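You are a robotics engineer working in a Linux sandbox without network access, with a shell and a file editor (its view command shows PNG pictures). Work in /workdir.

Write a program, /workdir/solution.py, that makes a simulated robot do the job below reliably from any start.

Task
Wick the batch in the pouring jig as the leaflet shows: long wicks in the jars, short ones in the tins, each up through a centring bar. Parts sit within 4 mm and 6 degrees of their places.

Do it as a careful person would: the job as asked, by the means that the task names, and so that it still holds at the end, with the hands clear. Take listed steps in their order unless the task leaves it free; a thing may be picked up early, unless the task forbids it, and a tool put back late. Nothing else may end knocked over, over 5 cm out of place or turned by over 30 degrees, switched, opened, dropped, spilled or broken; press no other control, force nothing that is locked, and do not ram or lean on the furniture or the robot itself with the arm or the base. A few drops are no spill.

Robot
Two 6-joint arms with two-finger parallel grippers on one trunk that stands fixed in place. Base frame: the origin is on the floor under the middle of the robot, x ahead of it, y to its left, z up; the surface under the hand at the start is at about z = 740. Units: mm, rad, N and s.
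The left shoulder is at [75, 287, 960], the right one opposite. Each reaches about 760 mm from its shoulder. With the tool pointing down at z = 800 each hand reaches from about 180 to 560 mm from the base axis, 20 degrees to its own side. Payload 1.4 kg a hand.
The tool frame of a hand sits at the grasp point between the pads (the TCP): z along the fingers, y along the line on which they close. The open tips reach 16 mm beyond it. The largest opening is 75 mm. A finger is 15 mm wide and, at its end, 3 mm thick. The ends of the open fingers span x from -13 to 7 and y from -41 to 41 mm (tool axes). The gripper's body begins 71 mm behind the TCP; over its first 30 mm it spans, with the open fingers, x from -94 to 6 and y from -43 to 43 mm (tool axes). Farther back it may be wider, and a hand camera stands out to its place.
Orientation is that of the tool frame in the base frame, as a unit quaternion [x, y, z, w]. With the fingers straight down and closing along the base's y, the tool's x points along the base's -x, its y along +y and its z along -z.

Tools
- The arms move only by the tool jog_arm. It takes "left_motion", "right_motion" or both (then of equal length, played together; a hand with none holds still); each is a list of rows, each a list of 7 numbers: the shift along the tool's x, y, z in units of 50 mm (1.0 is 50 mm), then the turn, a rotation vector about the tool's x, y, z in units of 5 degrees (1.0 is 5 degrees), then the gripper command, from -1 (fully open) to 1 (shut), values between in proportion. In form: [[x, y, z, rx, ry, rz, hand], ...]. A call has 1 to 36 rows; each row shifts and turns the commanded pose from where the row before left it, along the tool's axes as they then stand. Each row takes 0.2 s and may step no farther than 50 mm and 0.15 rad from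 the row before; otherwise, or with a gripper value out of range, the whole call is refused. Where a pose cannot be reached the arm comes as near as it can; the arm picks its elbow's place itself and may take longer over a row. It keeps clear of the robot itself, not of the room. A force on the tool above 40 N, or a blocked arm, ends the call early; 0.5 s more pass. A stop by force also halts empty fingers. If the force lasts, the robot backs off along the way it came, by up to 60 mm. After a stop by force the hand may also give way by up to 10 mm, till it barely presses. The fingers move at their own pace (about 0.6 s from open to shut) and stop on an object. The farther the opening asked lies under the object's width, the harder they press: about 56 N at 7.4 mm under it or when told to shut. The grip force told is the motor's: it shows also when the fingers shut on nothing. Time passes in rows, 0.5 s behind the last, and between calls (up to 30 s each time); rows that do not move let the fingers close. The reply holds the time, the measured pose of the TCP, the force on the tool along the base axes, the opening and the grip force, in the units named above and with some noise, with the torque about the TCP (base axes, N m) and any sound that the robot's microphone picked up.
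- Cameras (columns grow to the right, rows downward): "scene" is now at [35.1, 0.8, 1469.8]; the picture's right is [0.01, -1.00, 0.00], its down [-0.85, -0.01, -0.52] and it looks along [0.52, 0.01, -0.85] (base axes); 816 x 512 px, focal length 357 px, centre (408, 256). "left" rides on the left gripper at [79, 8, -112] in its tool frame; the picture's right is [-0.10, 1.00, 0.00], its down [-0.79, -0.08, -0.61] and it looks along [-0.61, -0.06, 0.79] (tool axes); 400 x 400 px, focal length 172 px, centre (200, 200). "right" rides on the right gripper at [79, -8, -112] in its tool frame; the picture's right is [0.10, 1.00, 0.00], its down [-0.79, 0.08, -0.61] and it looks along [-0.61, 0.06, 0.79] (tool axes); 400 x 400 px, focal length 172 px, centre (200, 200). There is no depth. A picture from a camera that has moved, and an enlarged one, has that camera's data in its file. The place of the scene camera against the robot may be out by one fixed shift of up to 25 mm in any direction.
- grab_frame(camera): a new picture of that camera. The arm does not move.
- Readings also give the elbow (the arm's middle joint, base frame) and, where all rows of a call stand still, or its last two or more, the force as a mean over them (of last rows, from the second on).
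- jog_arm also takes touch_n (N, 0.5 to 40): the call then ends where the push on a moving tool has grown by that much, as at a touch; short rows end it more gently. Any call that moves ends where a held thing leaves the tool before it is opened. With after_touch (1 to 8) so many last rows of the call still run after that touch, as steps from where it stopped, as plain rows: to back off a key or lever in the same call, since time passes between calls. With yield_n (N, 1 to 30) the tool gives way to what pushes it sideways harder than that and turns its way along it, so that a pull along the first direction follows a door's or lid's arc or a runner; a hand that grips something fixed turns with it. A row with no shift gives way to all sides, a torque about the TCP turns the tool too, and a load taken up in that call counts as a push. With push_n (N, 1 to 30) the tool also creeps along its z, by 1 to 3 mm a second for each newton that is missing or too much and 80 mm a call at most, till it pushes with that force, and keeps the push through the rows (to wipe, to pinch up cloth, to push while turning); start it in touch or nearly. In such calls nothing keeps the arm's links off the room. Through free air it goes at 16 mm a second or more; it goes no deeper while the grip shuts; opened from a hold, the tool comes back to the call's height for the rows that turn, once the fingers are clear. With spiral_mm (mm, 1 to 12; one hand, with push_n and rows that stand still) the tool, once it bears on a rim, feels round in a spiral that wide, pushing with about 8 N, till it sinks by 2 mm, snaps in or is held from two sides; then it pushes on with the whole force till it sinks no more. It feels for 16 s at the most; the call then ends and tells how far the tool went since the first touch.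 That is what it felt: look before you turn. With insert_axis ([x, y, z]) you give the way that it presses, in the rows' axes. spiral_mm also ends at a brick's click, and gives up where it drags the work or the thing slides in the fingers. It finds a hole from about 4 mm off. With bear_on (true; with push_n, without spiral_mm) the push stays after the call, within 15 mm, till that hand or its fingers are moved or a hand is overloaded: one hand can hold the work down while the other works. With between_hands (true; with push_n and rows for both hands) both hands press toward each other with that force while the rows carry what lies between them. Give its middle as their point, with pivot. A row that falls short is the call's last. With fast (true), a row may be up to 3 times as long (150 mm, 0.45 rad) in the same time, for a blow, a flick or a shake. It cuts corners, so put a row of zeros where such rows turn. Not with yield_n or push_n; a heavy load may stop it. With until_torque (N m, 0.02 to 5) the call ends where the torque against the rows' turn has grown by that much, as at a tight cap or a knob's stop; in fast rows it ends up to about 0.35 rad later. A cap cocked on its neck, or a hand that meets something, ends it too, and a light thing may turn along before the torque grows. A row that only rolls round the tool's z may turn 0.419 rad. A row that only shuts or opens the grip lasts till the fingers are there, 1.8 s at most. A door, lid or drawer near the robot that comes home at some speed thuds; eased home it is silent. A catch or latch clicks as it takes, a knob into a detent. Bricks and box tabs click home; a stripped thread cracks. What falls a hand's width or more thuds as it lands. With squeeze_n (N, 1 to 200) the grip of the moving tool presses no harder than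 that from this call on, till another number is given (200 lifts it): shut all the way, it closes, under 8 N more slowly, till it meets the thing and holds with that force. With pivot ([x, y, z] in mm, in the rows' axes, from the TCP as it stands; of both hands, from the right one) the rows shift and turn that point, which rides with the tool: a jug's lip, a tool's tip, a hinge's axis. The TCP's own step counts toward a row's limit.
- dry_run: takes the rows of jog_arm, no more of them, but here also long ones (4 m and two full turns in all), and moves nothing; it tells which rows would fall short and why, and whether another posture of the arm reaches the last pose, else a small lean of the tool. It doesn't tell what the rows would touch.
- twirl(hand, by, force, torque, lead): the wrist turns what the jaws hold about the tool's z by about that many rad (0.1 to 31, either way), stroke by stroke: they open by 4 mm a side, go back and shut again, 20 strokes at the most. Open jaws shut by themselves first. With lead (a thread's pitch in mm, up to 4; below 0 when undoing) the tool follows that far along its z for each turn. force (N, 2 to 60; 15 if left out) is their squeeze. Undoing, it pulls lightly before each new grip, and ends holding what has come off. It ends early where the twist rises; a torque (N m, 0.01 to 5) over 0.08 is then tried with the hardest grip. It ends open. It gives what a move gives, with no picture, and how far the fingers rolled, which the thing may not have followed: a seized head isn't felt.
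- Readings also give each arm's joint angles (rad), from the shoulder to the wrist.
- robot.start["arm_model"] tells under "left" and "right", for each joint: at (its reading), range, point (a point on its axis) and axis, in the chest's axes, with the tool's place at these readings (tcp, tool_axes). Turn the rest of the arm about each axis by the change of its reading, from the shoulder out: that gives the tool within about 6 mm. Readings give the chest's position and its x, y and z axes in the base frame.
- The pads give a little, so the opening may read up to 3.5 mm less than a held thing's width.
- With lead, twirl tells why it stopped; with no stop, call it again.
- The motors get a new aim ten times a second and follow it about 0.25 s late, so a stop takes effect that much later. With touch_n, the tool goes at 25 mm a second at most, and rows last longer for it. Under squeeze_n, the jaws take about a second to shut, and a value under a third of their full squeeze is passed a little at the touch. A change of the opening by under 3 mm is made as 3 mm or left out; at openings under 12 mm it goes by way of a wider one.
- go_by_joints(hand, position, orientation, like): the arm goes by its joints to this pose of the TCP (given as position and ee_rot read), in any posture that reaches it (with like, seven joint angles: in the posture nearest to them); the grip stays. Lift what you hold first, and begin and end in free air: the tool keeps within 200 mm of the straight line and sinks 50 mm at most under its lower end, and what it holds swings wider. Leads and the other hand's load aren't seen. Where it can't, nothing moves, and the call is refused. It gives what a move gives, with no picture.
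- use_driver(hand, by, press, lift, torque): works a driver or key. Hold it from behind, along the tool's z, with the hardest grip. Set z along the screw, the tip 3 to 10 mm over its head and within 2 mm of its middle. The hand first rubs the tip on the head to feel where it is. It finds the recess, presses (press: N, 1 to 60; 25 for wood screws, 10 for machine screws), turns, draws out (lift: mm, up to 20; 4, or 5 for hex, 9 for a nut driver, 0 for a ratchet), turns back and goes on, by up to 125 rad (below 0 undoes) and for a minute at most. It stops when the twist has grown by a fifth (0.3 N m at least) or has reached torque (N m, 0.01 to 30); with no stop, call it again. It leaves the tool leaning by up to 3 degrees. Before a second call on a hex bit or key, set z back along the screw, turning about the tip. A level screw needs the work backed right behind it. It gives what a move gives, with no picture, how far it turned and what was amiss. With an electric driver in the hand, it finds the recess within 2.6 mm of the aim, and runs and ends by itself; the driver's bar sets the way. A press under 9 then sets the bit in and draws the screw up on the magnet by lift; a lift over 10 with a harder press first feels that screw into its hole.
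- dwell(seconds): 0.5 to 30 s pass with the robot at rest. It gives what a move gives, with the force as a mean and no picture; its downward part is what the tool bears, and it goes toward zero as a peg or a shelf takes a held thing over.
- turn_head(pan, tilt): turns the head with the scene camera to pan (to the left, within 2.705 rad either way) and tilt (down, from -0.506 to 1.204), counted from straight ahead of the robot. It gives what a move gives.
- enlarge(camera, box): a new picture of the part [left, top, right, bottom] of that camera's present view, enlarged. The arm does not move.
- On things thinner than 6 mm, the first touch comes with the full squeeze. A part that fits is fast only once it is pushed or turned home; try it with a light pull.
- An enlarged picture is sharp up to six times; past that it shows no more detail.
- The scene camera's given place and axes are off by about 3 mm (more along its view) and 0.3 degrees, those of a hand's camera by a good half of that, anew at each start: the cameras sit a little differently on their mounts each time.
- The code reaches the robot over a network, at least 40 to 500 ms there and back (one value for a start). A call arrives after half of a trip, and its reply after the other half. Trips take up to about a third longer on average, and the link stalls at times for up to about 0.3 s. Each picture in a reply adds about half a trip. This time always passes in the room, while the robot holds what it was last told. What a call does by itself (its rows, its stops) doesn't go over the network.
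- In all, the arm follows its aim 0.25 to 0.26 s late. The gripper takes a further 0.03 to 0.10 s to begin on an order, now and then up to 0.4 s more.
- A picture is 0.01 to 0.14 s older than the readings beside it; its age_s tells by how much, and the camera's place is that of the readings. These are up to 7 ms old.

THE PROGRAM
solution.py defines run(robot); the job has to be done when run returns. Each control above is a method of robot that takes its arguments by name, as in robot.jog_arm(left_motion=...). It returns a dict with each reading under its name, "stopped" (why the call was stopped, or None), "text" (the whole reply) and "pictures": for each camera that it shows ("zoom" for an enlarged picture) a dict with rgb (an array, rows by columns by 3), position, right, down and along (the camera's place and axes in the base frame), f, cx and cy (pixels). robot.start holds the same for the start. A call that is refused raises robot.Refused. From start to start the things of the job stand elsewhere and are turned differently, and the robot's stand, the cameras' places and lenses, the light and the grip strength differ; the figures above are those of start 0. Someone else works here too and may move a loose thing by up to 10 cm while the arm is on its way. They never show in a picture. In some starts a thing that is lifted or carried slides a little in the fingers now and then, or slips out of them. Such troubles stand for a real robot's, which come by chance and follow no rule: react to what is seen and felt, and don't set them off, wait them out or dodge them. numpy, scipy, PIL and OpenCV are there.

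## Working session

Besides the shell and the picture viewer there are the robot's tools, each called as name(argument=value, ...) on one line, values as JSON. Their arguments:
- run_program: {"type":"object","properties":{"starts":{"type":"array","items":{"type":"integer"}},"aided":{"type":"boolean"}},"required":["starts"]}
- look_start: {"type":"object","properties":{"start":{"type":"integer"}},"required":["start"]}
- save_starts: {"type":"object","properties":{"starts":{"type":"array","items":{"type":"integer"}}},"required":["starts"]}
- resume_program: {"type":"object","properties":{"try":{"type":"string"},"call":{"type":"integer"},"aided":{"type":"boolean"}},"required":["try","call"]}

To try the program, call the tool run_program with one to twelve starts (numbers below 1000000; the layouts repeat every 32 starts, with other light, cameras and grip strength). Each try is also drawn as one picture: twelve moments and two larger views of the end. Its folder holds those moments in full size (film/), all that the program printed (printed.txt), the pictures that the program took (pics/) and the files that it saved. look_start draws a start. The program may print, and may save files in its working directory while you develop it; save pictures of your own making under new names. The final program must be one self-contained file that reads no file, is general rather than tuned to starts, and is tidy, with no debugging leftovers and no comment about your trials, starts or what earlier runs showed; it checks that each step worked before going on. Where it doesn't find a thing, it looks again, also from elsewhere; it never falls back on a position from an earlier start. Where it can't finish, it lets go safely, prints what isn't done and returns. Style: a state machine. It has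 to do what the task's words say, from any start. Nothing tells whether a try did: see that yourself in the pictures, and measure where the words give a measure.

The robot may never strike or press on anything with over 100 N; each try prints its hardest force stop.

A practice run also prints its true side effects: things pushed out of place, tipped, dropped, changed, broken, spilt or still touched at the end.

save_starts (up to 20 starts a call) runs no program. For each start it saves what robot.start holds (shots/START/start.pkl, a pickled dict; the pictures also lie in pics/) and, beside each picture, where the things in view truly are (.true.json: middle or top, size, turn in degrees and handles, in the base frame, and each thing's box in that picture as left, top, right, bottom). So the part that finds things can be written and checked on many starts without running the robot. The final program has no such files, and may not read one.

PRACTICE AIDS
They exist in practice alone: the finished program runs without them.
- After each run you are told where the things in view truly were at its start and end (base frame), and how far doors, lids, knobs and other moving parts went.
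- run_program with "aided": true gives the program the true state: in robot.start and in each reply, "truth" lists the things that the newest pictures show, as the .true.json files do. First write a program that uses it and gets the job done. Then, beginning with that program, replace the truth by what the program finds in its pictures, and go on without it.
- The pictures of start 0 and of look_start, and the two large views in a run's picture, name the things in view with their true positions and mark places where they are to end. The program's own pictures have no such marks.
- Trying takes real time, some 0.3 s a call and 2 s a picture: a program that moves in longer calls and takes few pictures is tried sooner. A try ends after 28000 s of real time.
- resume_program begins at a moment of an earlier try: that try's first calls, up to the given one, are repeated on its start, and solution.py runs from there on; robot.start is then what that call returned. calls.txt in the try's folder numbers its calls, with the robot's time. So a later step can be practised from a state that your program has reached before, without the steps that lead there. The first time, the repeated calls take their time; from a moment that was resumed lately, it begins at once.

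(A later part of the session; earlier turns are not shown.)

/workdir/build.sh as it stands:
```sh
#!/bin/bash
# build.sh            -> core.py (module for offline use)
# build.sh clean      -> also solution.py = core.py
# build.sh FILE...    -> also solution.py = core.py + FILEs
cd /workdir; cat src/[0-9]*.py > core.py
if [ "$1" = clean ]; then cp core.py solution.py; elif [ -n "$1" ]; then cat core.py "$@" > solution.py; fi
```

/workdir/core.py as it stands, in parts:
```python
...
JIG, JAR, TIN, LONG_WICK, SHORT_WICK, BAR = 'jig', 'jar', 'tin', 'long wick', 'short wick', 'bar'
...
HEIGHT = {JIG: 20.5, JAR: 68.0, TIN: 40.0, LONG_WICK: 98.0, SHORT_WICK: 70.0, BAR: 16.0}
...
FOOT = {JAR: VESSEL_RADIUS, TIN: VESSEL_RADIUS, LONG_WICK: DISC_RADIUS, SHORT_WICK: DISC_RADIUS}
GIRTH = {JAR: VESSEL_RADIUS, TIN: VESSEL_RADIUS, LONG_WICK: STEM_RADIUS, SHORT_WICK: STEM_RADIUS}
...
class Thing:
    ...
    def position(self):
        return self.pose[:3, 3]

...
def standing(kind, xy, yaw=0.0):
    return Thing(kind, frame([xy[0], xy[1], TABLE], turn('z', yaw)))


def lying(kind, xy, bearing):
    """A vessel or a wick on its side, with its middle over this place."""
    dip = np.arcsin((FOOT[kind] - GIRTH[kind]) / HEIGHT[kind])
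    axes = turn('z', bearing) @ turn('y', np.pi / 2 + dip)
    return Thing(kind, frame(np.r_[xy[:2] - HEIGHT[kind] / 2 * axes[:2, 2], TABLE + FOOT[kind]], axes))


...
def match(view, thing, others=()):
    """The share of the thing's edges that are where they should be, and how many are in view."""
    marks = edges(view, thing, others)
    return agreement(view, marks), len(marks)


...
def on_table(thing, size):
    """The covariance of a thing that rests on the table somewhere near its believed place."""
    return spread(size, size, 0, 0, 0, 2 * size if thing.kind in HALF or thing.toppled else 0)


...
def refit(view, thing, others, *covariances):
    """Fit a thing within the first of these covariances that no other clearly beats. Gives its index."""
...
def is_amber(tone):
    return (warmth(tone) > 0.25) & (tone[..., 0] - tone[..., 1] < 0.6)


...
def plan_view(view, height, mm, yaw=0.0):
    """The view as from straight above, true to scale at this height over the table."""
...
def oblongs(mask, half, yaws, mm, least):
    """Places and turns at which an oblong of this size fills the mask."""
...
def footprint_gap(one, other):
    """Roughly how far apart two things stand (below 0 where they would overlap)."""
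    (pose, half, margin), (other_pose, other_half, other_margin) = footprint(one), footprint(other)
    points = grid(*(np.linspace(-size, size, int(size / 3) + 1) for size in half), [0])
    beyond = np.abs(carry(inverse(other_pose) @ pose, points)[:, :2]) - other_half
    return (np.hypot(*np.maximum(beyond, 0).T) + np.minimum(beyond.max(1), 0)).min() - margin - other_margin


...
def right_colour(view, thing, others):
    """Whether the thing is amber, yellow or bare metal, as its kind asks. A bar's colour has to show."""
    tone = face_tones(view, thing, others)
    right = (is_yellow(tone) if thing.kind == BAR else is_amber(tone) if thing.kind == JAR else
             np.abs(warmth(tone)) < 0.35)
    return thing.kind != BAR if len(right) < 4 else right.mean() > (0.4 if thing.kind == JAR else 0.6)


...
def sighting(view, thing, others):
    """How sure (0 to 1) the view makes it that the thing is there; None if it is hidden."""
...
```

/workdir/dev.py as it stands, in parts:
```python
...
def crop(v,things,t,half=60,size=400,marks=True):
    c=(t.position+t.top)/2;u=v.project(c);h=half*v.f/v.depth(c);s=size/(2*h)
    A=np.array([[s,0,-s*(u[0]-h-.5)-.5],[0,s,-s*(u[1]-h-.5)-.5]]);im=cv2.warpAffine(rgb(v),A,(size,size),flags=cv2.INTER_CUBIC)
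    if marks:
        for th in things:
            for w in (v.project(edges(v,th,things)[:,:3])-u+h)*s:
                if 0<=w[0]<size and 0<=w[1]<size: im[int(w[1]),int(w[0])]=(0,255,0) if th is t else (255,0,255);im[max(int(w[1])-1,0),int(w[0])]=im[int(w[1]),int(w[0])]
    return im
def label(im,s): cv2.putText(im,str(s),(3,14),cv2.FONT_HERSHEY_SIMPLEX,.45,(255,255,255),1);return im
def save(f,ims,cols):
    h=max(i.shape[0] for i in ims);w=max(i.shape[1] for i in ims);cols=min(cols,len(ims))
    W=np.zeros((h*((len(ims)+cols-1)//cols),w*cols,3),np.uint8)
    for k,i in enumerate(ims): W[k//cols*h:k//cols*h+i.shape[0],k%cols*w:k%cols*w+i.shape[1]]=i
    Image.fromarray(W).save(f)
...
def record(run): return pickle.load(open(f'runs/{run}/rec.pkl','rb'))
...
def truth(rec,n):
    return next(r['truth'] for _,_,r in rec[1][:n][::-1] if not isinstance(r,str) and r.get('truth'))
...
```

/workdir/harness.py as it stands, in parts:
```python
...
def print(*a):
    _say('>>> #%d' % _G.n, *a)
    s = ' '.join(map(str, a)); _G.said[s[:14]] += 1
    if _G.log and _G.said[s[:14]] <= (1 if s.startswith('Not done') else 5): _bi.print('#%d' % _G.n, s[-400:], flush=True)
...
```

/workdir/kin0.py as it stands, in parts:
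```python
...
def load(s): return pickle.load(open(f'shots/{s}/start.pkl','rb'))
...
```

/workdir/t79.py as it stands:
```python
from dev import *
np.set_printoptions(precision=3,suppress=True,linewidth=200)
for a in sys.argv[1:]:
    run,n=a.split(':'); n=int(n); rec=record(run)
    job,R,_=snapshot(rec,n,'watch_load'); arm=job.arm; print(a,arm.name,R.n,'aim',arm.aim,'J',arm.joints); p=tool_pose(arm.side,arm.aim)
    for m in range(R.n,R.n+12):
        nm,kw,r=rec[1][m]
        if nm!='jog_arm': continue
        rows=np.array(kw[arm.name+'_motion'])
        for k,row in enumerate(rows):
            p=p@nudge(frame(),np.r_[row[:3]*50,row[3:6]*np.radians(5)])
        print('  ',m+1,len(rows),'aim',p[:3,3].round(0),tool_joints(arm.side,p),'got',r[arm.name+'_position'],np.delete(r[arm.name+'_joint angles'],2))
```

```bash
cd /workdir && cat src/30_find.py
```

```text
# --------------------------------------------------------------------------------------
# Finding things anywhere on the table
# --------------------------------------------------------------------------------------

AREA_LOW, AREA_HIGH = np.array([120.0, -680.0]), np.array([900.0, 680.0])
CLOTH_TONE = np.array([4.56, 4.81, 5.02])


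def warmth(tone):
    return tone[..., 0] - tone[..., 2]


def colour_cast(view):
    """How far the camera's colours are off, judged by the blue cloth on the table."""
    points = grid(np.arange(250, 650, 5), np.arange(-450, 450, 5), [TABLE])
    tone = view.sample(view.project(points[view.shows(points)]))
    by_warmth = tone[np.argsort(warmth(tone))]
    return np.median(by_warmth[len(tone) // 20:len(tone) // 3], 0) - CLOTH_TONE


def is_yellow(tone):
    return (tone @ [0.5, 0.5, -1.0] > 0.44) & (tone[..., 0] - tone[..., 1] < 0.29)


def is_amber(tone):
    return (warmth(tone) > 0.25) & (tone[..., 0] - tone[..., 1] < 0.6)


def is_table(tone):
    return warmth(tone) < -0.25


def plan_view(view, height, mm, yaw=0.0):
    """The view as from straight above, true to scale at this height over the table."""
    axes = view.pose[:3, :3]
    plane = turn('z', yaw) @ np.c_[[0, mm, 0], [mm, 0, 0], np.r_[AREA_LOW, TABLE + height]] - np.outer(view.eye, UP)
    lens = np.array([[view.f, 0, view.centre[0] - 0.5], [0, view.f, view.centre[1] - 0.5], [0, 0, 1]])
    size = tuple(((AREA_HIGH - AREA_LOW) / mm).astype(int)[::-1])
    return cv2.warpPerspective(view.tone, lens @ axes.T @ plane, size, flags=cv2.INTER_LINEAR | cv2.WARP_INVERSE_MAP)


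def kernel_grid(reach, mm):
    steps = np.arange(-int(reach / mm), int(reach / mm) + 1) * mm
    return np.meshgrid(steps, steps, indexing='ij')


def peaks(response, least, apart):
    """The separate peaks, as (row, column), the highest first."""
    top = cv2.dilate(response, np.ones((apart, apart), np.uint8))
    cells = np.argwhere((response == top) & (response > least))
    return cells[np.argsort(-response[tuple(cells.T)])]


def oblongs(mask, half, yaws, mm, least):
    """Places and turns at which an oblong of this size fills the mask."""
    x, y = kernel_grid(np.hypot(*half) + 10, mm)
    best, turns = np.zeros(mask.shape, np.float32), np.zeros(mask.shape)
    for yaw in yaws:
        c, s = np.cos(yaw), np.sin(yaw)
        outside = np.maximum(np.abs(c * x + s * y) - half[0], np.abs(c * y - s * x) - half[1])
        inner, border = outside < 0, (outside > 3) & (outside < 9)
        response = cv2.filter2D(mask.astype(np.float32), -1, inner / inner.sum() - 0.5 * border / border.sum())
        turns[response > best] = yaw
        best = np.maximum(best, response)
    return [(AREA_LOW + cell * mm, turns[tuple(cell)]) for cell in peaks(best, least, int(24 / mm))]


def circles(view, height, radius, most):
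    """Places of level circles at this height over the table."""
    flat = cv2.GaussianBlur(plan_view(view, height, 1.0), (0, 0), 0.8)
    gx, gy = cv2.Sobel(flat, -1, 0, 1) / 8, cv2.Sobel(flat, -1, 1, 0) / 8
    xx, yy, xy = (gx * gx).sum(2), (gy * gy).sum(2), (gx * gy).sum(2)
    size = np.sqrt(xx + yy) + 1e-6
    weight = 1 / (size * (size + 0.03))
    x, y = kernel_grid(radius + 3, 1.0)
    band = np.exp(-0.5 * (np.hypot(x, y) - radius) ** 2)
    double = 2 * np.arctan2(y, x)
    response = (cv2.filter2D(weight * (xx - yy), -1, band * np.cos(double) / band.sum())
                + cv2.filter2D(weight * 2 * xy, -1, band * np.sin(double) / band.sum()))
    places = AREA_LOW + peaks(response, 0.12, 9)
    return places[view.sharp(np.insert(places, 2, TABLE + height, axis=1))][:most]


def wick_places(view):
    """The clearest circles of a wick's foot, and then those fainter ones that have a stem over them."""
    places = circles(view, 1.0, DISC_RADIUS, 1500)
    stems = [line(foot + 14 * UP, foot + 66 * UP, 8, np.cross(UP, unit(view.eye - foot)), RIDGE)
             for foot in np.insert(places[70:], 2, TABLE, axis=1)]
    if not stems:
        return places
    strength = np.median(Probe(view, np.vstack(stems)).seek(2.0)[1].reshape(-1, 8), 1)
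    return np.vstack([places[:70], places[70:][np.argsort(-strength)[:50]]])


def guess_jig(view):
    """Roughly where the jig is, by its wood and its shape; None if nothing is like it."""
    flat = plan_view(view, HEIGHT[JIG], 3.0)
    wood = (warmth(flat) > 0.2) & ~is_yellow(flat)
    for xy, yaw in oblongs(wood, HALF[JIG], np.radians(np.arange(-90, 90, 2)), 3.0, 0.4):
        return standing(JIG, xy, yaw)
    return None


def find_jig(view):
    """The jig in a head view. Its known size also sets the view's camera right."""
    jig, given = guess_jig(view), view.pose
    if jig is None:
        return None
    rises = np.arange(-30, 31, 3)[:, None] * unit(jig.top - view.eye)
    catch(view, jig, [], np.vstack([level_steps(jig, 9) + np.r_[rise, 0, 0, 0] for rise in rises]), blur=2.0)
    view.pose = shifted(given, (TABLE - jig.position[2]) * UP)
    jig.pose[2, 3] = TABLE
    fit(view, {jig: on_table(jig, 20)}, doubt=spread(0, 0, 10, 0.25, 0.25, 0.25), reaches=(5, 3, 2, 1.5, 1.2, 1.2))
    return jig if match(view, jig)[0] > 0.5 else None


def plate_shift(view, fix):
    """How far ahead of its true place a head view, set right by this fix, has the edge of the robot's plate."""
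    shifts = np.arange(-36.0, 37.0)
    points = carry(inverse(fix), grid(PLATE_EDGE + shifts, np.arange(-400, 401, 8), [PLATE_TOP]))
    profile = np.median(view.sample(view.project(points)).reshape(len(shifts), -1, 3), 1)
    change = np.linalg.norm(profile[4:] - profile[:-4], axis=1)
    first = np.argmax(change > 0.4 * change.max())
    return shifts[2 + first + change[first:first + 6].argmax()]


def footprint(thing):
    """What the thing covers of the table: the pose and half sizes of an oblong, and a margin round it."""
    if thing.toppled:
        return frame(thing.middle, turn('z', thing.bearing)), (HEIGHT[thing.kind] / 2, GIRTH[thing.kind]), 0.0
    return thing.pose, HALF.get(thing.kind, (0, 0)), FOOT.get(thing.kind, 0.0)


def footprint_gap(one, other):
    """Roughly how far apart two things stand (below 0 where they would overlap)."""
    (pose, half, margin), (other_pose, other_half, other_margin) = footprint(one), footprint(other)
    points = grid(*(np.linspace(-size, size, int(size / 3) + 1) for size in half), [0])
    beyond = np.abs(carry(inverse(other_pose) @ pose, points)[:, :2]) - other_half
    return (np.hypot(*np.maximum(beyond, 0).T) + np.minimum(beyond.max(1), 0)).min() - margin - other_margin


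def has_room(thing, others, least=-3):
    return all(footprint_gap(thing, other) > least for other in others)


def stem_share(view, wick, others, low, high, slack=1.0):
    """The share of the stem between these heights that the view shows; None if it is hidden."""
    across = np.cross(UP, unit(view.eye - wick.position))
    marks = line(carry(wick.pose, low * UP), carry(wick.pose, high * UP), 16, across, RIDGE)
    marks = marks[view.shows(marks[:, :3], [other for other in others if other is not wick])]
    if len(marks) < 5:
        return None
    offset, strength = Probe(view, marks).seek(slack + 1.5)
    return float(np.mean((np.abs(offset) < slack) & (strength > FAINT)))


def stem_end(view, wick, others):
    """How far beyond its believed tip the wick's stem is seen to end; None if no end shows."""
    top, across = HEIGHT[wick.kind], np.cross(UP, unit(view.eye - wick.position))
    marks = line(carry(wick.pose, (top - 24) * UP), carry(wick.pose, (top + 24) * UP), 96, across, RIDGE)
    offset, strength = Probe(view, marks).seek(1.5)
    stem = strength * (np.abs(offset) < 1.0)
    shown = view.shows(marks[:, :3], [other for other in others if other is not wick])
    stem = np.where(shown, stem / (stem + 0.1), np.nan)
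    runs = np.lib.stride_tricks.sliding_window_view(stem, 12).mean(1)
    drops = np.nan_to_num(runs[:-12] - runs[12:])
    end = drops.argmax() + 12
    rounding = STEM_RADIUS * (1 / np.linalg.norm(np.cross(unit(wick.top - view.eye), wick.pose[:3, 2])) - 1)
    return end / 2 - 24 - rounding if drops.max() > 0.35 and np.nanmean(stem[end:]) < 0.25 else None


def find_tip(view, wick, others):
    """Where the view has the tip of a wick that stands in a vessel; None if it doesn't show."""
    seen = Thing(wick.kind, wick.pose)
    refit(view, seen, others, spread(1.2, 1.2, 0, 1, 1, 0), spread(1.5, 1.5, 0, 4, 4, 0))
    beyond = stem_end(view, seen, others)
    if beyond is None or abs(beyond) > 8:
        return None
    ray = carry(seen.pose, (HEIGHT[seen.kind] + beyond) * UP) - view.eye
    return view.eye + ray * (seen.top[2] - view.eye[2]) / ray[2]


def tones(view, thing, others, points):
    """The colours at those of these points of the thing that are in view."""
    points = carry(thing.pose, points)
    return view.sample(view.project(points[view.shows(points, [o for o in others if o is not thing])]))


def face_points(kind):
    """Points on a bar's top, in a vessel's mouth or on a wick's foot."""
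    if kind == BAR:
        return grid(np.linspace(-30, 30, 10), [-5, 5], [HEIGHT[BAR]])
    if kind in VESSELS:
        return np.vstack([compass(12) * radius for radius in (8, 19)]) + HEIGHT[kind] * UP
    return compass(12) * 6.5 + UP


def face_tones(view, thing, others):
    """The colours of the thing's face, or of the flank of a vessel that lies on its side."""
    if not thing.toppled:
        return tones(view, thing, others, face_points(thing.kind))
    flank = compass(12 * (thing.kind in VESSELS)) * 10 + HEIGHT[thing.kind] / 2 * UP
    return tones(view, thing, others, flank)


def right_colour(view, thing, others):
    """Whether the thing is amber, yellow or bare metal, as its kind asks. A bar's colour has to show."""
    tone = face_tones(view, thing, others)
    right = (is_yellow(tone) if thing.kind == BAR else is_amber(tone) if thing.kind == JAR else
             np.abs(warmth(tone)) < 0.35)
    return thing.kind != BAR if len(right) < 4 else right.mean() > (0.4 if thing.kind == JAR else 0.6)


def gone(view, thing, others):
    """Whether bare table shows where the thing should be."""
    tone = face_tones(view, thing, others)
    return len(tone) >= 8 and is_table(tone).mean() > 0.6


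def on_table_top(view, thing, others):
    """Whether the cloth's colour shows round the thing's foot, or round a jar's the bare grey beside the cloth."""
    radius = {BAR: 24, JAR: 36, TIN: 36}.get(thing.kind, 17)
    points = carry(inverse(thing.pose), np.r_[thing.middle[:2], TABLE] + compass(24) * radius)
    tone = tones(view, thing, others, points)
    bare = is_table(tone) | (thing.kind == JAR) & (np.ptp(tone, axis=1) < 0.2)
    return len(tone) > 0 and bare.mean() > (0.5 if thing.kind in WICKS else 0.25)


def sighting(view, thing, others):
    """How sure (0 to 1) the view makes it that the thing is there; None if it is hidden."""
    share, count = match(view, thing, others)
    if count < (40 if thing.kind in VESSELS else 20):
        return None
    if thing.kind in WICKS:
        stem = stem_share(view, thing, others, 14, HEIGHT[thing.kind] - 4)
        if stem is None and thing.toppled:
            return None
        share = min(share, 1.0 if stem is None else stem)
    return 0.0 if gone(view, thing, others) else share


def sighted(view, thing, others):
    return (sighting(view, thing, others) or 0.0) > (0.7 if thing.kind in WICKS else 0.55)


def pin_down(views, part, others, reach, count):
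    """Fit a part to several views at once, within about so many mm and degrees. Gives the share of its edges found."""
    for size in (reach, 1.2):
        sights = [(view, edges(view, part, others)[::1 if part.kind in WICKS else 3]) for view in views]
        covariance = spread(size, size, size / 3, size, size, size * (part.kind not in WICKS))
        part.pose = nudge(part.pose, hunt(sights, part.position, covariance, count))
    return np.mean([match(view, part, others)[0] for view in views])


def borne_out(views, part, others):
    """Whether two views or more, and all but one, show the part. Of a wick in a vessel the stem counts."""
    shares = [stem_share(view, part, others, 12, HEIGHT[part.kind] - 3) if part.kind in WICKS else
              sighting(view, part, others) for view in views]
    return sum((share or 0.0) > 0.6 for share in shares) >= max(len(views) - 1, 2)


def find_askew(views, seat, others):
    """The part that is meant for this seat, however it leans there; None if the views don't show it."""
    leans = np.radians(range(18, 109, 18) if seat.kind in VESSELS else (12, 24))
    fits = []
    for spin in np.vstack([np.zeros(3), *(angle * compass(10) for angle in leans)]):
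        part = Thing(seat.kind, nudge(seat.pose, np.r_[0, 0, 0, spin]))
        if part.kind in VESSELS:
            part.pose = shifted(part.pose, (seat.middle - part.middle) * [1, 1, 0] + 4 * UP)
        if part.kind != BAR:
            part.pose = shifted(part.pose, FOOT[part.kind] * np.sin(lean(part.pose)) * UP)
        fits.append((pin_down(views, part, others, 10 if part.kind in VESSELS else 5, 1000), part))
    part = max(fits, key=lambda entry: entry[0])[1]
    pin_down(views, part, others, 2, 3000)
    return part if borne_out(views, part, others) else None


def foot_shows(view, wick, others):
    """Whether the view has the outline of the wick's foot, without which its place and length are guesses."""
    marks = ring(1.3 * UP, DISC_RADIUS, 32, carry(inverse(wick.pose), view.eye), (-0.95, 2))
    return agreement(view, in_view(view, wick, marks, others)) > 0.75


def tell_lengths(view, found, known):
    """The found parts with their wicks told apart: by the stem, else by what is still missing."""
    told, unclear = [], []
    for thing in found:
        tall = stem_share(view, thing, known + found, 74, 94) if thing.kind in WICKS else 0.0
        (unclear if tall is None or 0.35 < tall < 0.65 else told).append(thing)
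        thing.kind = LONG_WICK if tall and tall > 0.5 else thing.kind
    wanted = [kind for kind in WICKS if sum(thing.kind == kind for thing in known + told) < COUNT[kind]]
    return told + [Thing(wanted[0], thing.pose) for thing in unclear if len(wanted) == 1]


def find_parts(view, known):
    """The parts that stand on the table in this view, apart from the known things."""
    bars = oblongs(is_yellow(plan_view(view, 13, 1.5)), HALF[BAR], np.radians(np.arange(0, 180, 7.5)), 1.5, 0.25)
    rounds = [[standing(JAR, xy) for xy in circles(view, HEIGHT[JAR], VESSEL_RADIUS - 1, 20)]
              + [standing(TIN, xy) for xy in circles(view, HEIGHT[TIN], VESSEL_RADIUS - 0.5, 20)],
              [standing(BAR, xy, yaw) for xy, yaw in bars[:16]],
              [standing(SHORT_WICK, xy) for xy in wick_places(view)]]
    found = []
    for guesses in rounds:
        rated = []
        for thing in guesses:
            others = known + found
            if (view.sharp(thing.top[None])[0] and has_room(thing, others, -8)
                    and on_table_top(view, thing, others) and right_colour(view, thing, others)):
                catch(view, thing, others, level_steps(thing, 6 if thing.kind == BAR else 3))
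                fit(view, {thing: on_table(thing, 4)}, others, reaches=(2, 1.5))
                rated.append((sighting(view, thing, others) or 0.0, thing))
        for _, thing in sorted(rated, key=lambda entry: -entry[0]):
            others = known + found
            if (has_room(thing, others) and sighted(view, thing, others) and right_colour(view, thing, others)
                    and (thing.kind not in WICKS or foot_shows(view, thing, others))):
                found.append(thing)
    return tell_lengths(view, found, known)


def find_toppled(view, kind, known, clutter):
    """The likeliest vessel or wick of this kind that lies on its side, as a list of one or none."""
    mm, pace = (2.0, 10) if kind in VESSELS else (1.0, 3)
    flat = plan_view(view, (FOOT[kind] + GIRTH[kind]) / 2, mm)
    places = oblongs(is_amber(flat) if kind == JAR else ~is_table(flat), (HEIGHT[kind] / 2, GIRTH[kind]),
                     np.radians(np.arange(0, 180, pace)), mm, 0.6)
    guesses = (lying(kind, xy, yaw + flip) for xy, yaw in places for flip in (0, np.pi)
               if np.hypot(*(clutter[:, :2] - xy).T).min(initial=np.inf) > 15)
    possible = (thing for thing in guesses if view.sharp(thing.middle[None])[0] and has_room(thing, known, -8))
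    found = []
    for thing in itertools.islice(possible, 16):
        for size in (8, 3):
            refit(view, thing, known, on_table(thing, size))
        if (sighted(view, thing, known) and right_colour(view, thing, known)
                and (kind in VESSELS or on_table_top(view, thing, known))):
            found.append(thing)
    return sorted(found, key=lambda thing: -sighting(view, thing, known))[:1]


def find_mouth(view, vessel, others):
    """Turn a lying vessel the right way round, by whether the view from along it shows its mouth or its foot."""
    ways = [lying(vessel.kind, vessel.middle, vessel.bearing + flip) for flip in (0, np.pi)]
    away, toward = sorted(ways, key=lambda way: way.pose[:3, 2] @ (view.eye - way.middle))
    others = [other for other in others if other is not vessel]
    if vessel.kind == JAR:
        hollow = agreement(view, in_view(view, toward, jar_lip(), others)) > 0.5
    else:
        tone = tones(view, toward, others, face_points(TIN))
        hollow = is_table(tone).sum() < len(tone) / 2
    vessel.pose = (toward if hollow else away).pose


def surroundings(view, things, yaw):
    """Points on what else stands about, such as leaflets and other kits, and on the table, turned by yaw."""
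    mm = 4.0
    flat = plan_view(view, 0, mm, yaw)
    index = grid(*map(np.arange, flat.shape[:2]))
    cells = np.insert(AREA_LOW + mm * index, 2, TABLE, axis=1) @ turn('z', yaw).T
    covered = np.any([thing.hides(view.eye, cells, hollow=False) for thing in things], 0)
    shown = (view.shows(cells) & ~covered).reshape(flat.shape[:2])
    table = is_table(flat) & shown
    colourful = (cv2.erode(np.uint8(shown), np.ones((5, 5))) > 0) & ~table & (np.ptp(flat, axis=2) > 0.12)
    colourful = cv2.morphologyEx(np.uint8(colourful & (flat.max(2) > 4.2)), cv2.MORPH_OPEN, np.ones((3, 3)))
    pale = np.uint8(shown & (flat.min(2) > np.median(flat[table][:, 2]) + 0.05))
    points, far_edge = [], np.flatnonzero(shown.any(1))[-1] - 3
    for contour in cv2.findContours(pale, cv2.RETR_EXTERNAL, cv2.CHAIN_APPROX_SIMPLE)[0]:
        sheet = cv2.fillConvexPoly(np.zeros_like(pale), cv2.convexHull(contour), 1)
        if cv2.contourArea(contour) * mm ** 2 > 80 ** 2 and sheet[far_edge:].any():
            colourful[sheet > 0] = 0
            columns = np.flatnonzero(sheet[:far_edge].any(0) & (table.sum(0) > 25))[::2]
            rows = sheet.argmax(0)[columns]
            foot = cells.reshape(flat.shape)[rows, columns][~table[rows + 2, columns]]
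            points += [foot + height * turn('z', yaw) @ [0.55, 0, 1] for height in range(0, 200, 12)]
    marked = cells[(colourful.ravel() > 0) & (index % 2 == 0).all(1)]
    rays = (view.eye - marked) / (view.eye[2] - TABLE)
    points += [marked + height * rays for height in (10, 28, 46)]
    cloth = cv2.erode(cv2.morphologyEx(np.uint8(table), cv2.MORPH_CLOSE, np.ones((35, 35))), np.ones((21, 21)))
    return np.vstack(points), cells[(cloth.ravel() > 0) & (index % 4 == 0).all(1)]
```

```bash
cd /workdir && export OMP_NUM_THREADS=1 OPENBLAS_NUM_THREADS=1; ./build.sh >/dev/null; cat > t82.py <<'E'
from dev import *
rec=record('028_start215')
print([ (t['name'],t['centre'],t['tilt'],t['yaw']) for t in truth(rec,368) if t['centre'][1]>340])
ims=[]
for n in (361,368,372,376,380,384):
    job,v=(head if n==361 else hand)(rec,n)
    near=[t for t in job.things if np.hypot(*(t.position[:2]-[599,360]))<90]
    print(n,[(t.kind,t.position) for t in near], 'clutter',np.hypot(*(job.around[:,:2]-[599,360]).T).min())
    kind=JAR; mm,pace=2.0,10
    flat = plan_view(v, (FOOT[kind] + GIRTH[kind]) / 2, mm)
    places = oblongs(is_amber(flat), (HEIGHT[kind] / 2, GIRTH[kind]), np.radians(np.arange(0, 180, pace)), mm, 0.6)
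    P=[(xy,np.degrees(y)) for xy,y in places if np.hypot(*(xy-[599,360]))<40]; print(' places',len(places),P)
    for xy,y in P:
        for flip in (0,np.pi):
            th=lying(kind,xy,np.radians(y)+flip); g=[round(footprint_gap(th,o),1) for o in near]
            for size in (8,3): refit(v,th,job.things,on_table(th,size))
            print('   gap',g,'->',[round(footprint_gap(th,o),1) for o in near],th.middle,np.degrees(th.bearing),sighting(v,th,job.things),right_colour(v,th,job.things))
    ims.append(label(crop(v,near,standing(JAR,[599,360]),70,400,True),n))
save('v/m.png',ims,3)
E
python3 t82.py
```

```text
[('amber jar', [599.0, 360.0, 768.0], 88, 42.0), ('short wick', [573.0, 389.0, 775.0], 0, 106.0)]
361 [('short wick', array([579.46, 390.22, 740.  ]))] clutter 148.5837655377951
 places 22 [(array([604., 360.]), np.float64(130.0))]
   gap [np.float64(-4.5)] -> [np.float64(-4.8)] [604.82 361.43 767.  ] 131.21966045018542 0.8582089552238806 True
   gap [np.float64(-4.5)] -> [np.float64(-5.6)] [604.29 362.07 767.  ] -49.26568022943185 0.7920792079207921 True
368 [('short wick', array([579.29, 390.57, 740.  ]))] clutter 148.5837655377951
 places 4 [(array([608., 362.]), np.float64(130.0))]
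   gap [np.float64(-3.6)] -> [np.float64(-4.6)] [604.8  361.55 767.  ] 131.10268761343949 0.8547008547008547 True
   gap [np.float64(-3.6)] -> [np.float64(-5.2)] [604.35 362.   767.  ] -49.21920860861467 0.9444444444444444 True
372 [('short wick', array([579.29, 390.57, 740.  ]))] clutter 148.5837655377951
 places 1 [(array([616., 354.]), np.float64(130.0))]
   gap [np.float64(7.7)] -> [np.float64(-4.9)] [605.72 362.26 767.  ] 131.4520859895247 0.8777777777777778 True
   gap [np.float64(7.7)] -> [np.float64(-5.6)] [605.27 362.74 767.  ] -48.82649480815683 0.9577464788732394 True
376 [('short wick', array([579.29, 390.57, 740.  ]))] clutter 148.5837655377951
 places 28 []
380 [('short wick', array([579.29, 390.57, 740.  ]))] clutter 148.5837655377951
 places 4 []
384 [('short wick', array([579.29, 390.57, 740.  ]))] clutter 148.5837655377951
 places 19 [(array([618., 352.]), np.float64(130.0))]
   gap [np.float64(10.5)] -> [np.float64(-4.6)] [605.57 362.07 767.  ] 133.24085476288298 0.7266187050359713 True
   gap [np.float64(10.5)] -> [np.float64(-5.1)] [605.03 362.55 767.  ] -47.001708989887064 0.7352941176470589 True
```

```bash
cd /workdir && export OMP_NUM_THREADS=1 OPENBLAS_NUM_THREADS=1; python3 t79.py 028_start215:103 028_start215:125 028_start215:135 028_start215:148
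```

```text
028_start215:103 right 103 aim [0.955 1.307 0.611 0.391 1.881 0.277] J [0.958 1.314 0.593 0.409 1.885 0.281]
   106 3 aim [480. 226. 822.] [0.955 1.281 0.627 0.391 1.881 0.277] got [477.2, 223.9, 810.8] [0.958 1.304 0.614 0.405 1.885 0.281]
   107 3 aim [484. 231. 838.] [0.955 1.272 0.603 0.391 1.881 0.277] got [479.8, 226.7, 822.6] [0.958 1.288 0.611 0.403 1.887 0.279]
   108 3 aim [475. 229. 809.] [0.964 1.308 0.615 0.391 1.881 0.277] got [475.6, 226.3, 811.5] [0.962 1.295 0.632 0.387 1.885 0.281]
   109 3 aim [478. 225. 824.] [0.957 1.266 0.647 0.391 1.881 0.277] got [476.6, 223.1, 811.6] [0.958 1.281 0.66  0.377 1.883 0.279]
   110 3 aim [479. 228. 832.] [0.957 1.261 0.635 0.391 1.881 0.277] got [476.2, 222.8, 813.8] [0.958 1.274 0.663 0.379 1.883 0.278]
   111 3 aim [479. 228. 821.] [0.957 1.288 0.619 0.391 1.881 0.277] got [477.8, 224.5, 819.5] [0.956 1.272 0.649 0.386 1.883 0.279]
   112 3 aim [480. 228. 820.] [0.957 1.296 0.609 0.391 1.881 0.277] got [479.6, 228.0, 824.8] [0.958 1.274 0.635 0.382 1.883 0.279]
   113 3 aim [475. 221. 804.] [0.957 1.299 0.646 0.391 1.881 0.277] got [476.7, 223.9, 805.8] [0.958 1.293 0.656 0.368 1.883 0.281]
   114 3 aim [476. 222. 822.] [0.957 1.255 0.671 0.391 1.881 0.277] got [475.7, 223.6, 808.6] [0.958 1.285 0.663 0.37  1.883 0.279]
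   115 3 aim [479. 228. 840.] [0.957 1.242 0.647 0.391 1.881 0.277] got [476.1, 223.4, 825.5] [0.958 1.25  0.674 0.384 1.883 0.279]
028_start215:125 right 125 aim [0.951 1.347 0.522 0.46  1.869 0.28 ] J [0.955 1.36  0.475 0.498 1.873 0.29 ]
   128 3 aim [489. 234. 819.] [0.949 1.386 0.435 0.46  1.869 0.28 ] got [490.9, 240.2, 836.7] [0.953 1.372 0.422 0.447 1.873 0.283]
   129 6 aim [491. 237. 869.] [0.949 1.284 0.477 0.463 1.869 0.28 ] got [488.7, 236.8, 859.8] [0.951 1.312 0.45  0.48  1.871 0.281]
   132 4 aim [477. 227. 856.] [0.96  1.286 0.474 0.552 1.883 0.292] got [477.6, 225.6, 845.1] [0.956 1.306 0.471 0.548 1.88  0.288]
   135 6 aim [476. 231. 810.] [0.96  1.36  0.497 0.472 1.866 0.292] got [477.4, 228.1, 813.2] [0.956 1.358 0.487 0.489 1.871 0.29 ]
028_start215:135 right 135 aim [0.96  1.36  0.497 0.472 1.866 0.292] J [0.957 1.361 0.48  0.493 1.872 0.291]
   138 3 aim [480. 237. 816.] [0.96  1.383 0.442 0.472 1.866 0.292] got [484.5, 239.0, 829.8] [0.956 1.367 0.442 0.459 1.868 0.29 ]
   139 3 aim [477. 233. 825.] [0.96  1.337 0.498 0.472 1.866 0.292] got [476.6, 227.6, 806.6] [0.958 1.382 0.459 0.504 1.868 0.29 ]
   140 3 aim [484. 243. 850.] [0.96  1.341 0.43  0.472 1.866 0.292] got [485.2, 239.7, 848.7] [0.958 1.319 0.476 0.452 1.869 0.29 ]
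   141 6 aim [481. 238. 867.] [0.96  1.3   0.433 0.524 1.866 0.292] got [481.8, 235.1, 860.3] [0.958 1.306 0.443 0.522 1.869 0.29 ]
   144 4 aim [478. 228. 856.] [0.96  1.286 0.478 0.542 1.883 0.277] got [477.0, 226.9, 845.4] [0.958 1.312 0.456 0.553 1.878 0.283]
028_start215:148 right 148 aim [0.96  1.354 0.513 0.457 1.869 0.277] J [0.959 1.361 0.475 0.485 1.873 0.279]
   151 3 aim [482. 238. 818.] [0.96  1.384 0.444 0.457 1.869 0.277] got [483.3, 236.3, 821.5] [0.958 1.372 0.456 0.457 1.871 0.278]
   152 3 aim [479. 234. 824.] [0.96  1.339 0.502 0.457 1.869 0.277] got [478.7, 231.3, 814.3] [0.958 1.347 0.517 0.447 1.869 0.279]
   153 3 aim [477. 230. 822.] [0.96  1.324 0.533 0.457 1.869 0.277] got [477.1, 228.6, 811.8] [0.958 1.344 0.524 0.457 1.869 0.278]
   154 3 aim [480. 235. 834.] [0.96  1.322 0.506 0.457 1.869 0.277] got [480.9, 234.5, 836.8] [0.96  1.325 0.49  0.471 1.871 0.278]
   155 6 aim [478. 232. 855.] [0.96  1.305 0.449 0.542 1.869 0.277] got [477.2, 230.0, 852.7] [0.96  1.311 0.44  0.557 1.871 0.279]
   158 4 aim [478. 229. 845.] [0.96  1.324 0.44  0.553 1.884 0.295] got [478.3, 229.8, 850.0] [0.96  1.309 0.457 0.539 1.876 0.288]
```

```bash
cd /workdir && cat src/50_plan.py; cat t70.py; cat plansim.py | head -70
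```

```text
# --------------------------------------------------------------------------------------
# Choosing grasps
# --------------------------------------------------------------------------------------

TILTS = np.radians([-50, -44, -38, -32, -24, -12, 0, 8, 16, 24, 32, 38, 44, 50, 56, 64, 72])
LYING_TILTS = np.radians([-114, -90, -66, -50, -44, -38, 50, 56, 64, 90, 114, 132])
LOW_PINCH = 45.0
LEAST_GAP = -1.0
DETOUR = 6.0


@functools.lru_cache(None)
def skin(kind):
    """Points on the thing's surface."""
    top = HEIGHT[kind]
    if kind in VESSELS:
        return np.vstack([compass(36) * VESSEL_RADIUS + z * UP for z in np.linspace(0, top, int(top / 9))])
    if kind in WICKS:
        stem = [compass(3) * 3 + z * UP for z in np.linspace(0, top + 2, int(top / 6))]
        return np.vstack([compass(12) * DISC_RADIUS, *stem])
    (x, y), spacing = HALF[kind], 3.5
    points = grid(*(np.linspace(-half, half, int(2 * half / spacing)) for half in (x, y)), [top, top / 2, 0])
    rim = (np.abs(points[:, 0]) == x) | (np.abs(points[:, 1]) == y)
    points = points[rim | (points[:, 2] == top) & (np.arange(len(points)) % 7 == 0)]
    tabs = grid(np.arange(-12, 13, 4), np.r_[-225:-205:4, 209:226:4], [8])
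    return np.vstack([points, tabs]) if kind == JIG else points


@functools.lru_cache(None)
def padded_gripper(opening):
    """The planes of the gripper's pieces, with more room asked for away from the tips."""
    extras = (0, 0, 1, 1, 4, 4, 4, 4)
    return [np.float32(planes - [0, 0, 0, extra]) for planes, extra in zip(gripper_faces(opening), extras)]


class Obstacles:
    """Points that the gripper and its load must keep off, and poses of it that have failed."""

    def __init__(self, things, others, failed=()):
        self.points = np.vstack([others, *(carry(thing.pose, skin(thing.kind)) for thing in things)])
        self.failed = failed

    def near(self, point, distance=215):
        return Obstacles([], self.points[np.hypot(*(self.points - point)[:, :2].T) < distance], self.failed)

    def failures(self, pose):
        steps = (step_between(failed, pose) for failed in self.failed)
        return sum(np.linalg.norm(step[:3]) < 15 and np.linalg.norm(step[3:]) < 0.35 for step in steps)

    def hide(self, eye, point):
        """Whether something stands in the line of sight to the point."""
        way, rays = unit(point - eye), self.points - eye
        along = np.clip(rays @ way, 0, np.linalg.norm(point - eye) - 25)
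        return bool(np.any(np.linalg.norm(rays - along[:, None] * way, axis=1) < 12))

    def distances(self, pose, opening, load=None):
        """About how near each piece of the gripper at this pose, and a load with these planes, come to the points."""
        low = carry(pose, np.vstack(gripper_corners(opening)))[:, 2].min() - (25 if load is None else 125)
        local = np.float32(carry(inverse(pose), self.points[self.points[:, 2] > low]))
        pieces = padded_gripper(opening) + ([] if load is None else [load])
        return np.array([(planes[:, :3] @ local.T + planes[:, 3:]).max(0).min(initial=np.inf) for planes in pieces])

    def gap(self, pose, opening, load=None):
        """The least of those distances, or how near the gripper's body comes to the table if that is less."""
        over_table = carry(pose, np.vstack(gripper_corners(opening)[2:]))[:, 2].min() - TABLE - 5
        return min(self.distances(pose, opening, load).min(), over_table)


Style = collections.namedtuple('Style', 'tilt by_ends slide')
Grasp = collections.namedtuple('Grasp', 'cost arm azimuth style opening gap')
Stopover = collections.namedtuple('Stopover', 'place grasps upright cost')


def tip_height(pose):
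    return carry(pose, [[-5, 0, 16], [7.5, 0, 16]])[:, 2].min()


def grasp_pose(thing, azimuth, style):
    """The tool's pose for taking a thing: a bar low by its sides or ends, the others near the top.

    The style's slide moves the grasp along a bar, or names a lower height on one of the others.
    """
    axes = hand_axes(azimuth, style.tilt)
    if thing.kind == BAR:
        rise = 2.5 + 8 * np.cos(style.tilt) + 7.5 * abs(np.sin(style.tilt))
        point = rise * UP - 8 * axes[:, 2] + style.slide * turn('z', azimuth)[:, 0]
    else:
        point = (style.slide or HEIGHT[thing.kind] - (13 if thing.kind == JAR else 10)) * UP
    pose = frame(thing.position, swing(UP, thing.pose[:3, 2])) @ frame(point, axes)
    return shifted(pose, max(TABLE - tip_height(pose), 0) * UP)


def hover_pose(thing, pose):
    """The pose straight above a grasp at which the fingertips are well over the thing."""
    top = thing.position[2] + (skin(thing.kind) @ thing.pose[2, :3]).max()
    return shifted(pose, (top + 20 - tip_height(pose)) * UP)


def openings(kind, by_ends):
    """The openings with which the fingers can pass the thing, the preferred one first."""
    return (75,) if by_ends else (74, 65) if kind in VESSELS else (40, 29) if kind == BAR else (30, 18)


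def holds(thing, seated):
    """The styles in which the thing may be held, each with what speaks against it and its azimuths.

    Tilts count from the thing's own axis, so one style can take it lying and put it down upright.
    """
    if thing.toppled:
        slides = (LOW_PINCH,) if thing.kind in WICKS else (0, HEIGHT[thing.kind] / 2, 14)
        for tilt, slide in itertools.product(LYING_TILTS, slides):
            cost = ((abs(tilt) - np.pi / 2) / 0.45) ** 2
            yield Style(tilt, False, slide), cost, [thing.bearing + np.pi * (tilt < 0)]
        return
    all_round, along = np.radians(np.arange(-180, 180, 15)), heading(thing.pose) + np.array([0, np.pi])
    for tilt in TILTS:
        cost = (tilt / (0.22 if seated and thing.kind in WICKS else 0.3 if tilt < 0 else 0.45)) ** 2
        if thing.kind != BAR:
            yield Style(tilt, False, 0), cost, all_round
            if thing.kind in WICKS and tilt in LYING_TILTS and not seated:
                yield Style(tilt, False, LOW_PINCH), cost + 5, all_round
            continue
        cost += (max(tilt - 0.6, 0) / 0.1) ** 2 * seated
        for slide in (-3, -7):
            yield Style(tilt, True, slide), cost + 3 - slide, along + np.pi / 2
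        for slide in (0,) if seated else (0, -22, 22):
            yield Style(tilt, False, slide), cost + abs(slide) / 22, along


def grasps(thing, arms, obstacles, seated=False):
    """The best grasp of the thing for each arm and style.

    The robot keeps off its own plate by its readings, so there has to be room by those too.
    """
    obstacles, plate, best = obstacles.near(thing.position), Obstacles([], PLATE).near(thing.position, 150), {}
    for arm, (style, drawback, azimuths) in itertools.product(arms, holds(thing, seated)):
        free, key, choices = [], (arm.name, style), openings(thing.kind, style.by_ends)
        for azimuth in azimuths:
            pose = grasp_pose(thing, azimuth, style)
            room = arm.leeway(pose)
            room = room if room < 0.05 else min(room, arm.leeway(hover_pose(thing, pose)) + 0.015)
            if room >= 0.05:
                cost = drawback + (max(0.25 - room, 0) / 0.1) ** 2 - 0.1 * room + 15 * obstacles.failures(pose)
                free.append((cost, azimuth, pose))
        for cost, azimuth, pose in sorted(free, key=lambda entry: entry[0]):
            for rank, opening in enumerate(choices[-1:] if seated and thing.kind == BAR else choices):
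                if key in best and best[key].cost <= cost + 1.5 * rank:
                    break
                gap = obstacles.gap(pose, opening)
                total = cost + 1.5 * rank + (max(13 - gap, 0) / 3.5) ** 2 + (max(6 - gap, 0) / 1.2) ** 2
                if len(plate.points):
                    as_read = tool_pose(arm.side, arm.joints_for(pose))
                    total += np.sum((np.maximum(7 - plate.distances(as_read, opening), 0) / 2) ** 2)
                total += 5 * (not seated and obstacles.hide(carry(pose, arm.mount[:3, 3]), thing.top))
                if gap >= LEAST_GAP and (key not in best or total < best[key].cost):
                    best[key] = Grasp(total, arm, azimuth, style, opening, gap)
    return best


def least_cost(found):
    return min((grasp.cost for grasp in found.values()), default=np.inf)


def pair_up(takes, puts):
    """The cheapest way to take and put with one hold, as (cost, take, put)."""
    pairs = [(takes[key].cost + puts[key].cost, takes[key], puts[key]) for key in takes if key in puts]
    return min(pairs, key=lambda pair: pair[0], default=(np.inf, None, None))


def free_spots(cloth, obstacles, count):
    """Places on the table with room all round, best near the middle of both arms' reach."""
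    cloth = cloth[(cloth[:, 0] > 240) & (np.hypot(cloth[:, 0] - 60, np.abs(cloth[:, 1]) - 300) < 560)]
    room = cKDTree(obstacles.points[:, :2]).query(cloth[:, :2])[0]
    merit = np.minimum(room, 70) - 0.12 * np.hypot(cloth[:, 0] - 330, cloth[:, 1])
    spots = []
    for k in np.argsort(-merit):
        if room[k] > 28 and len(spots) < count and all(np.linalg.norm(cloth[k] - spot) > 45 for spot in spots):
            spots.append(cloth[k])
    return spots


def stopovers(part, cloth, arms, obstacles):
    """Free places for a part to be set down on its way; a toppled one may first be laid another way round."""
    def is_free(place):
        return nearest.query(carry(place.pose, skin(place.kind))[:, :2])[0].min() > 12

    nearest = cKDTree(obstacles.points[:, :2])
    for spot in free_spots(cloth, obstacles, 16):
        yaws = np.radians(np.arange(-90, 90, 30)) if part.kind == BAR else [0.0]
        for place in filter(is_free, (standing(part.kind, spot, yaw) for yaw in yaws)):
            upright = grasps(place, arms, obstacles)
            yield Stopover(place, upright, upright, DETOUR)
            bearings = np.radians(np.arange(0, 360, 45)) if part.toppled else []
            for laid in filter(is_free, (lying(part.kind, spot, bearing) for bearing in bearings)):
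                there = grasps(laid, arms, obstacles)
                yield Stopover(laid, there, upright, 2 * DETOUR + pair_up(there, upright)[0])

from dev import *
import core
for a in sys.argv[1:]:
    run,n=a.split(':'); rec=record(run); job,R,_=snapshot(rec,int(n),'choose')
    p=next(p for p in job.loose if p.toppled or p in job.astray); print(a,p.kind,p.position,p.middle,np.degrees(lean(p.pose)),np.degrees(p.bearing))
    core.LEAST_GAP=-30
    G=grasps(p,job.arms,job.obstacles(p))
    for k,g in sorted(G.items(),key=lambda e:e[1].cost)[:8]: print('  ',k[0],round(np.degrees(g.style.tilt)),g.style[1:],round(np.degrees(g.azimuth)),'cost %.1f gap %.1f'%(g.cost,g.gap),g.opening)
    core.LEAST_GAP=-1
    t0=time.time(); s=job.choose(); print('  ->',s,job.pocket,job.target.position,job.take and (job.take.arm.name,np.degrees(job.take.style.tilt).round(),job.take.style[1:],round(job.take.gap,1),round(job.put.gap,1)),round(time.time()-t0,1))
from dev import *
import core
L=pickle.load(open('layouts.pkl','rb'))
class Fake:
    Refused=Refused
    def __init__(s,st): s.start=st
def make(s):
    job=Job(Fake(pickle.load(open('shots/0/start.pkl','rb'))))
    jp,parts,job.around,job.cloth=L[s]; job.jig=Thing(JIG,jp); job.loose=[Thing(k,p) for k,p in parts]; job.calibrated=True
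    return job
def sim(s):
    job=make(s); out=[]; t0=time.process_time(); core.print=lambda *a: out.append('!!'+' '.join(map(str,a))); gaps=[]; slow=0
    while True:
        t1=time.process_time(); r=job.choose(); slow=max(slow,time.process_time()-t1)
        if r is not State.APPROACH: break
        t,p,part=job.take,job.put,job.part; g=min(t.gap,p.gap); gaps.append(g)
        note='%s%s'%({JAR:'J',TIN:'T',LONG_WICK:'L',SHORT_WICK:'S',BAR:'B'}[part.kind],'>' if job.pocket is None else job.pocket)
        note+='%s%s%s'%('t%.0f'%np.degrees(t.style.tilt) if abs(t.style.tilt)>0.2 else '','E'*t.style.by_ends+'s'*(t.style.slide!=0),'g%.0f/%.0f'%(t.gap,p.gap) if g<7 else '')
        out.append(note); part.pose=job.target.pose
        if job.pocket is not None: job.loose.remove(part); job.stack.append(part)
    return '%2d %s | %.0fs max %.0f'%(s,' '.join(out),time.process_time()-t0,slow)
if __name__=='__main__':
    import multiprocessing as mp
    S=list(map(int,sys.argv[1:])) or range(32)
    for r in mp.Pool(2).imap(sim,S): print(r,flush=True)
```

```bash
cd /workdir && export OMP_NUM_THREADS=1 OPENBLAS_NUM_THREADS=1; nproc; free -g | head -2; cat > t83.py <<'E'
# settle results against the elbow angle
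import re,glob,pickle,sys,numpy as np
from multiprocessing import Pool
def one(d):
    try: rec=pickle.load(open(d+'/rec.pkl','rb'))
    except Exception: return []
    out=[];arm=None;kind=None;held=False
    for l in open(d+'/log.txt'):
        m=re.match(r'#(\d+) t=\d+ CHOOSE (.*?) at .* -> (.*?) (left|right) tilt (\d+)',l)
        if m: kind,arm,tilt,tgt=m[2],m[4],int(m[5]),m[3];held=False
        if re.match(r'  #\d+ load',l): held=True
        m=re.match(r'  #(\d+) settle (True|False) n=(\d+)',l)
        if m and arm:
            n=int(m[1]); k=n-1
            while rec[1][k][0]!='jog_arm' or isinstance(rec[1][k][2],str): k-=1
            J=np.delete(rec[1][k][2][arm+'_joint angles'],2)
            out.append((d,n,kind,held,tilt,m[2]=='True',int(m[3]),J))
    return out
if __name__=='__main__':
    ds=sorted(glob.glob('runs/02[0-8]_*'))
    R=[x for o in Pool(4).map(one,ds) for x in o]; pickle.dump(R,open('t83.pkl','wb'))
    print(len(ds),len(R))
    for held in (False,True):
        for lo,hi in zip((0,.5,.55,.6,.65,.7,.75,.8,.9,1.0,1.3,1.8),(.5,.55,.6,.65,.7,.75,.8,.9,1.0,1.3,1.8,3.2)):
            S=[r for r in R if r[3]==held and lo<=r[7][2]<hi]
            if S: print(held,lo,hi,len(S),'fail',sum(not r[5] for r in S),'mean n %.1f'%np.mean([r[6] for r in S]),'n>=8',sum(r[6]>=8 for r in S))
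E
time python3 t83.py
```

```text
1
               total        used        free      shared  buff/cache   available
Mem:               3           0           3           0           0           3
97 4906
False 0.5 0.55 1 fail 0 mean n 3.0 n>=8 0
False 0.6 0.65 4 fail 0 mean n 3.2 n>=8 0
False 0.65 0.7 10 fail 0 mean n 4.1 n>=8 1
False 0.7 0.75 4 fail 0 mean n 1.8 n>=8 0
False 0.75 0.8 13 fail 0 mean n 2.5 n>=8 2
False 0.8 0.9 73 fail 0 mean n 1.5 n>=8 3
False 0.9 1.0 213 fail 8 mean n 1.9 n>=8 14
False 1.0 1.3 647 fail 3 mean n 1.1 n>=8 12
False 1.3 1.8 576 fail 0 mean n 0.5 n>=8 0
False 1.8 3.2 861 fail 2 mean n 0.5 n>=8 2
True 0 0.5 5 fail 5 mean n 5.2 n>=8 1
True 0.5 0.55 2 fail 2 mean n 12.5 n>=8 2
True 0.55 0.6 5 fail 0 mean n 3.6 n>=8 1
True 0.6 0.65 5 fail 0 mean n 2.0 n>=8 0
True 0.65 0.7 13 fail 1 mean n 4.1 n>=8 2
True 0.7 0.75 6 fail 0 mean n 5.0 n>=8 1
True 0.75 0.8 7 fail 1 mean n 4.3 n>=8 1
True 0.8 0.9 44 fail 3 mean n 4.2 n>=8 7
True 0.9 1.0 135 fail 0 mean n 3.3 n>=8 11
True 1.0 1.3 623 fail 1 mean n 3.5 n>=8 35
True 1.3 1.8 1246 fail 4 mean n 3.1 n>=8 39
True 1.8 3.2 413 fail 4 mean n 3.4 n>=8 19
real	0m5.197s
user	0m5.675s
sys	0m3.580s
```

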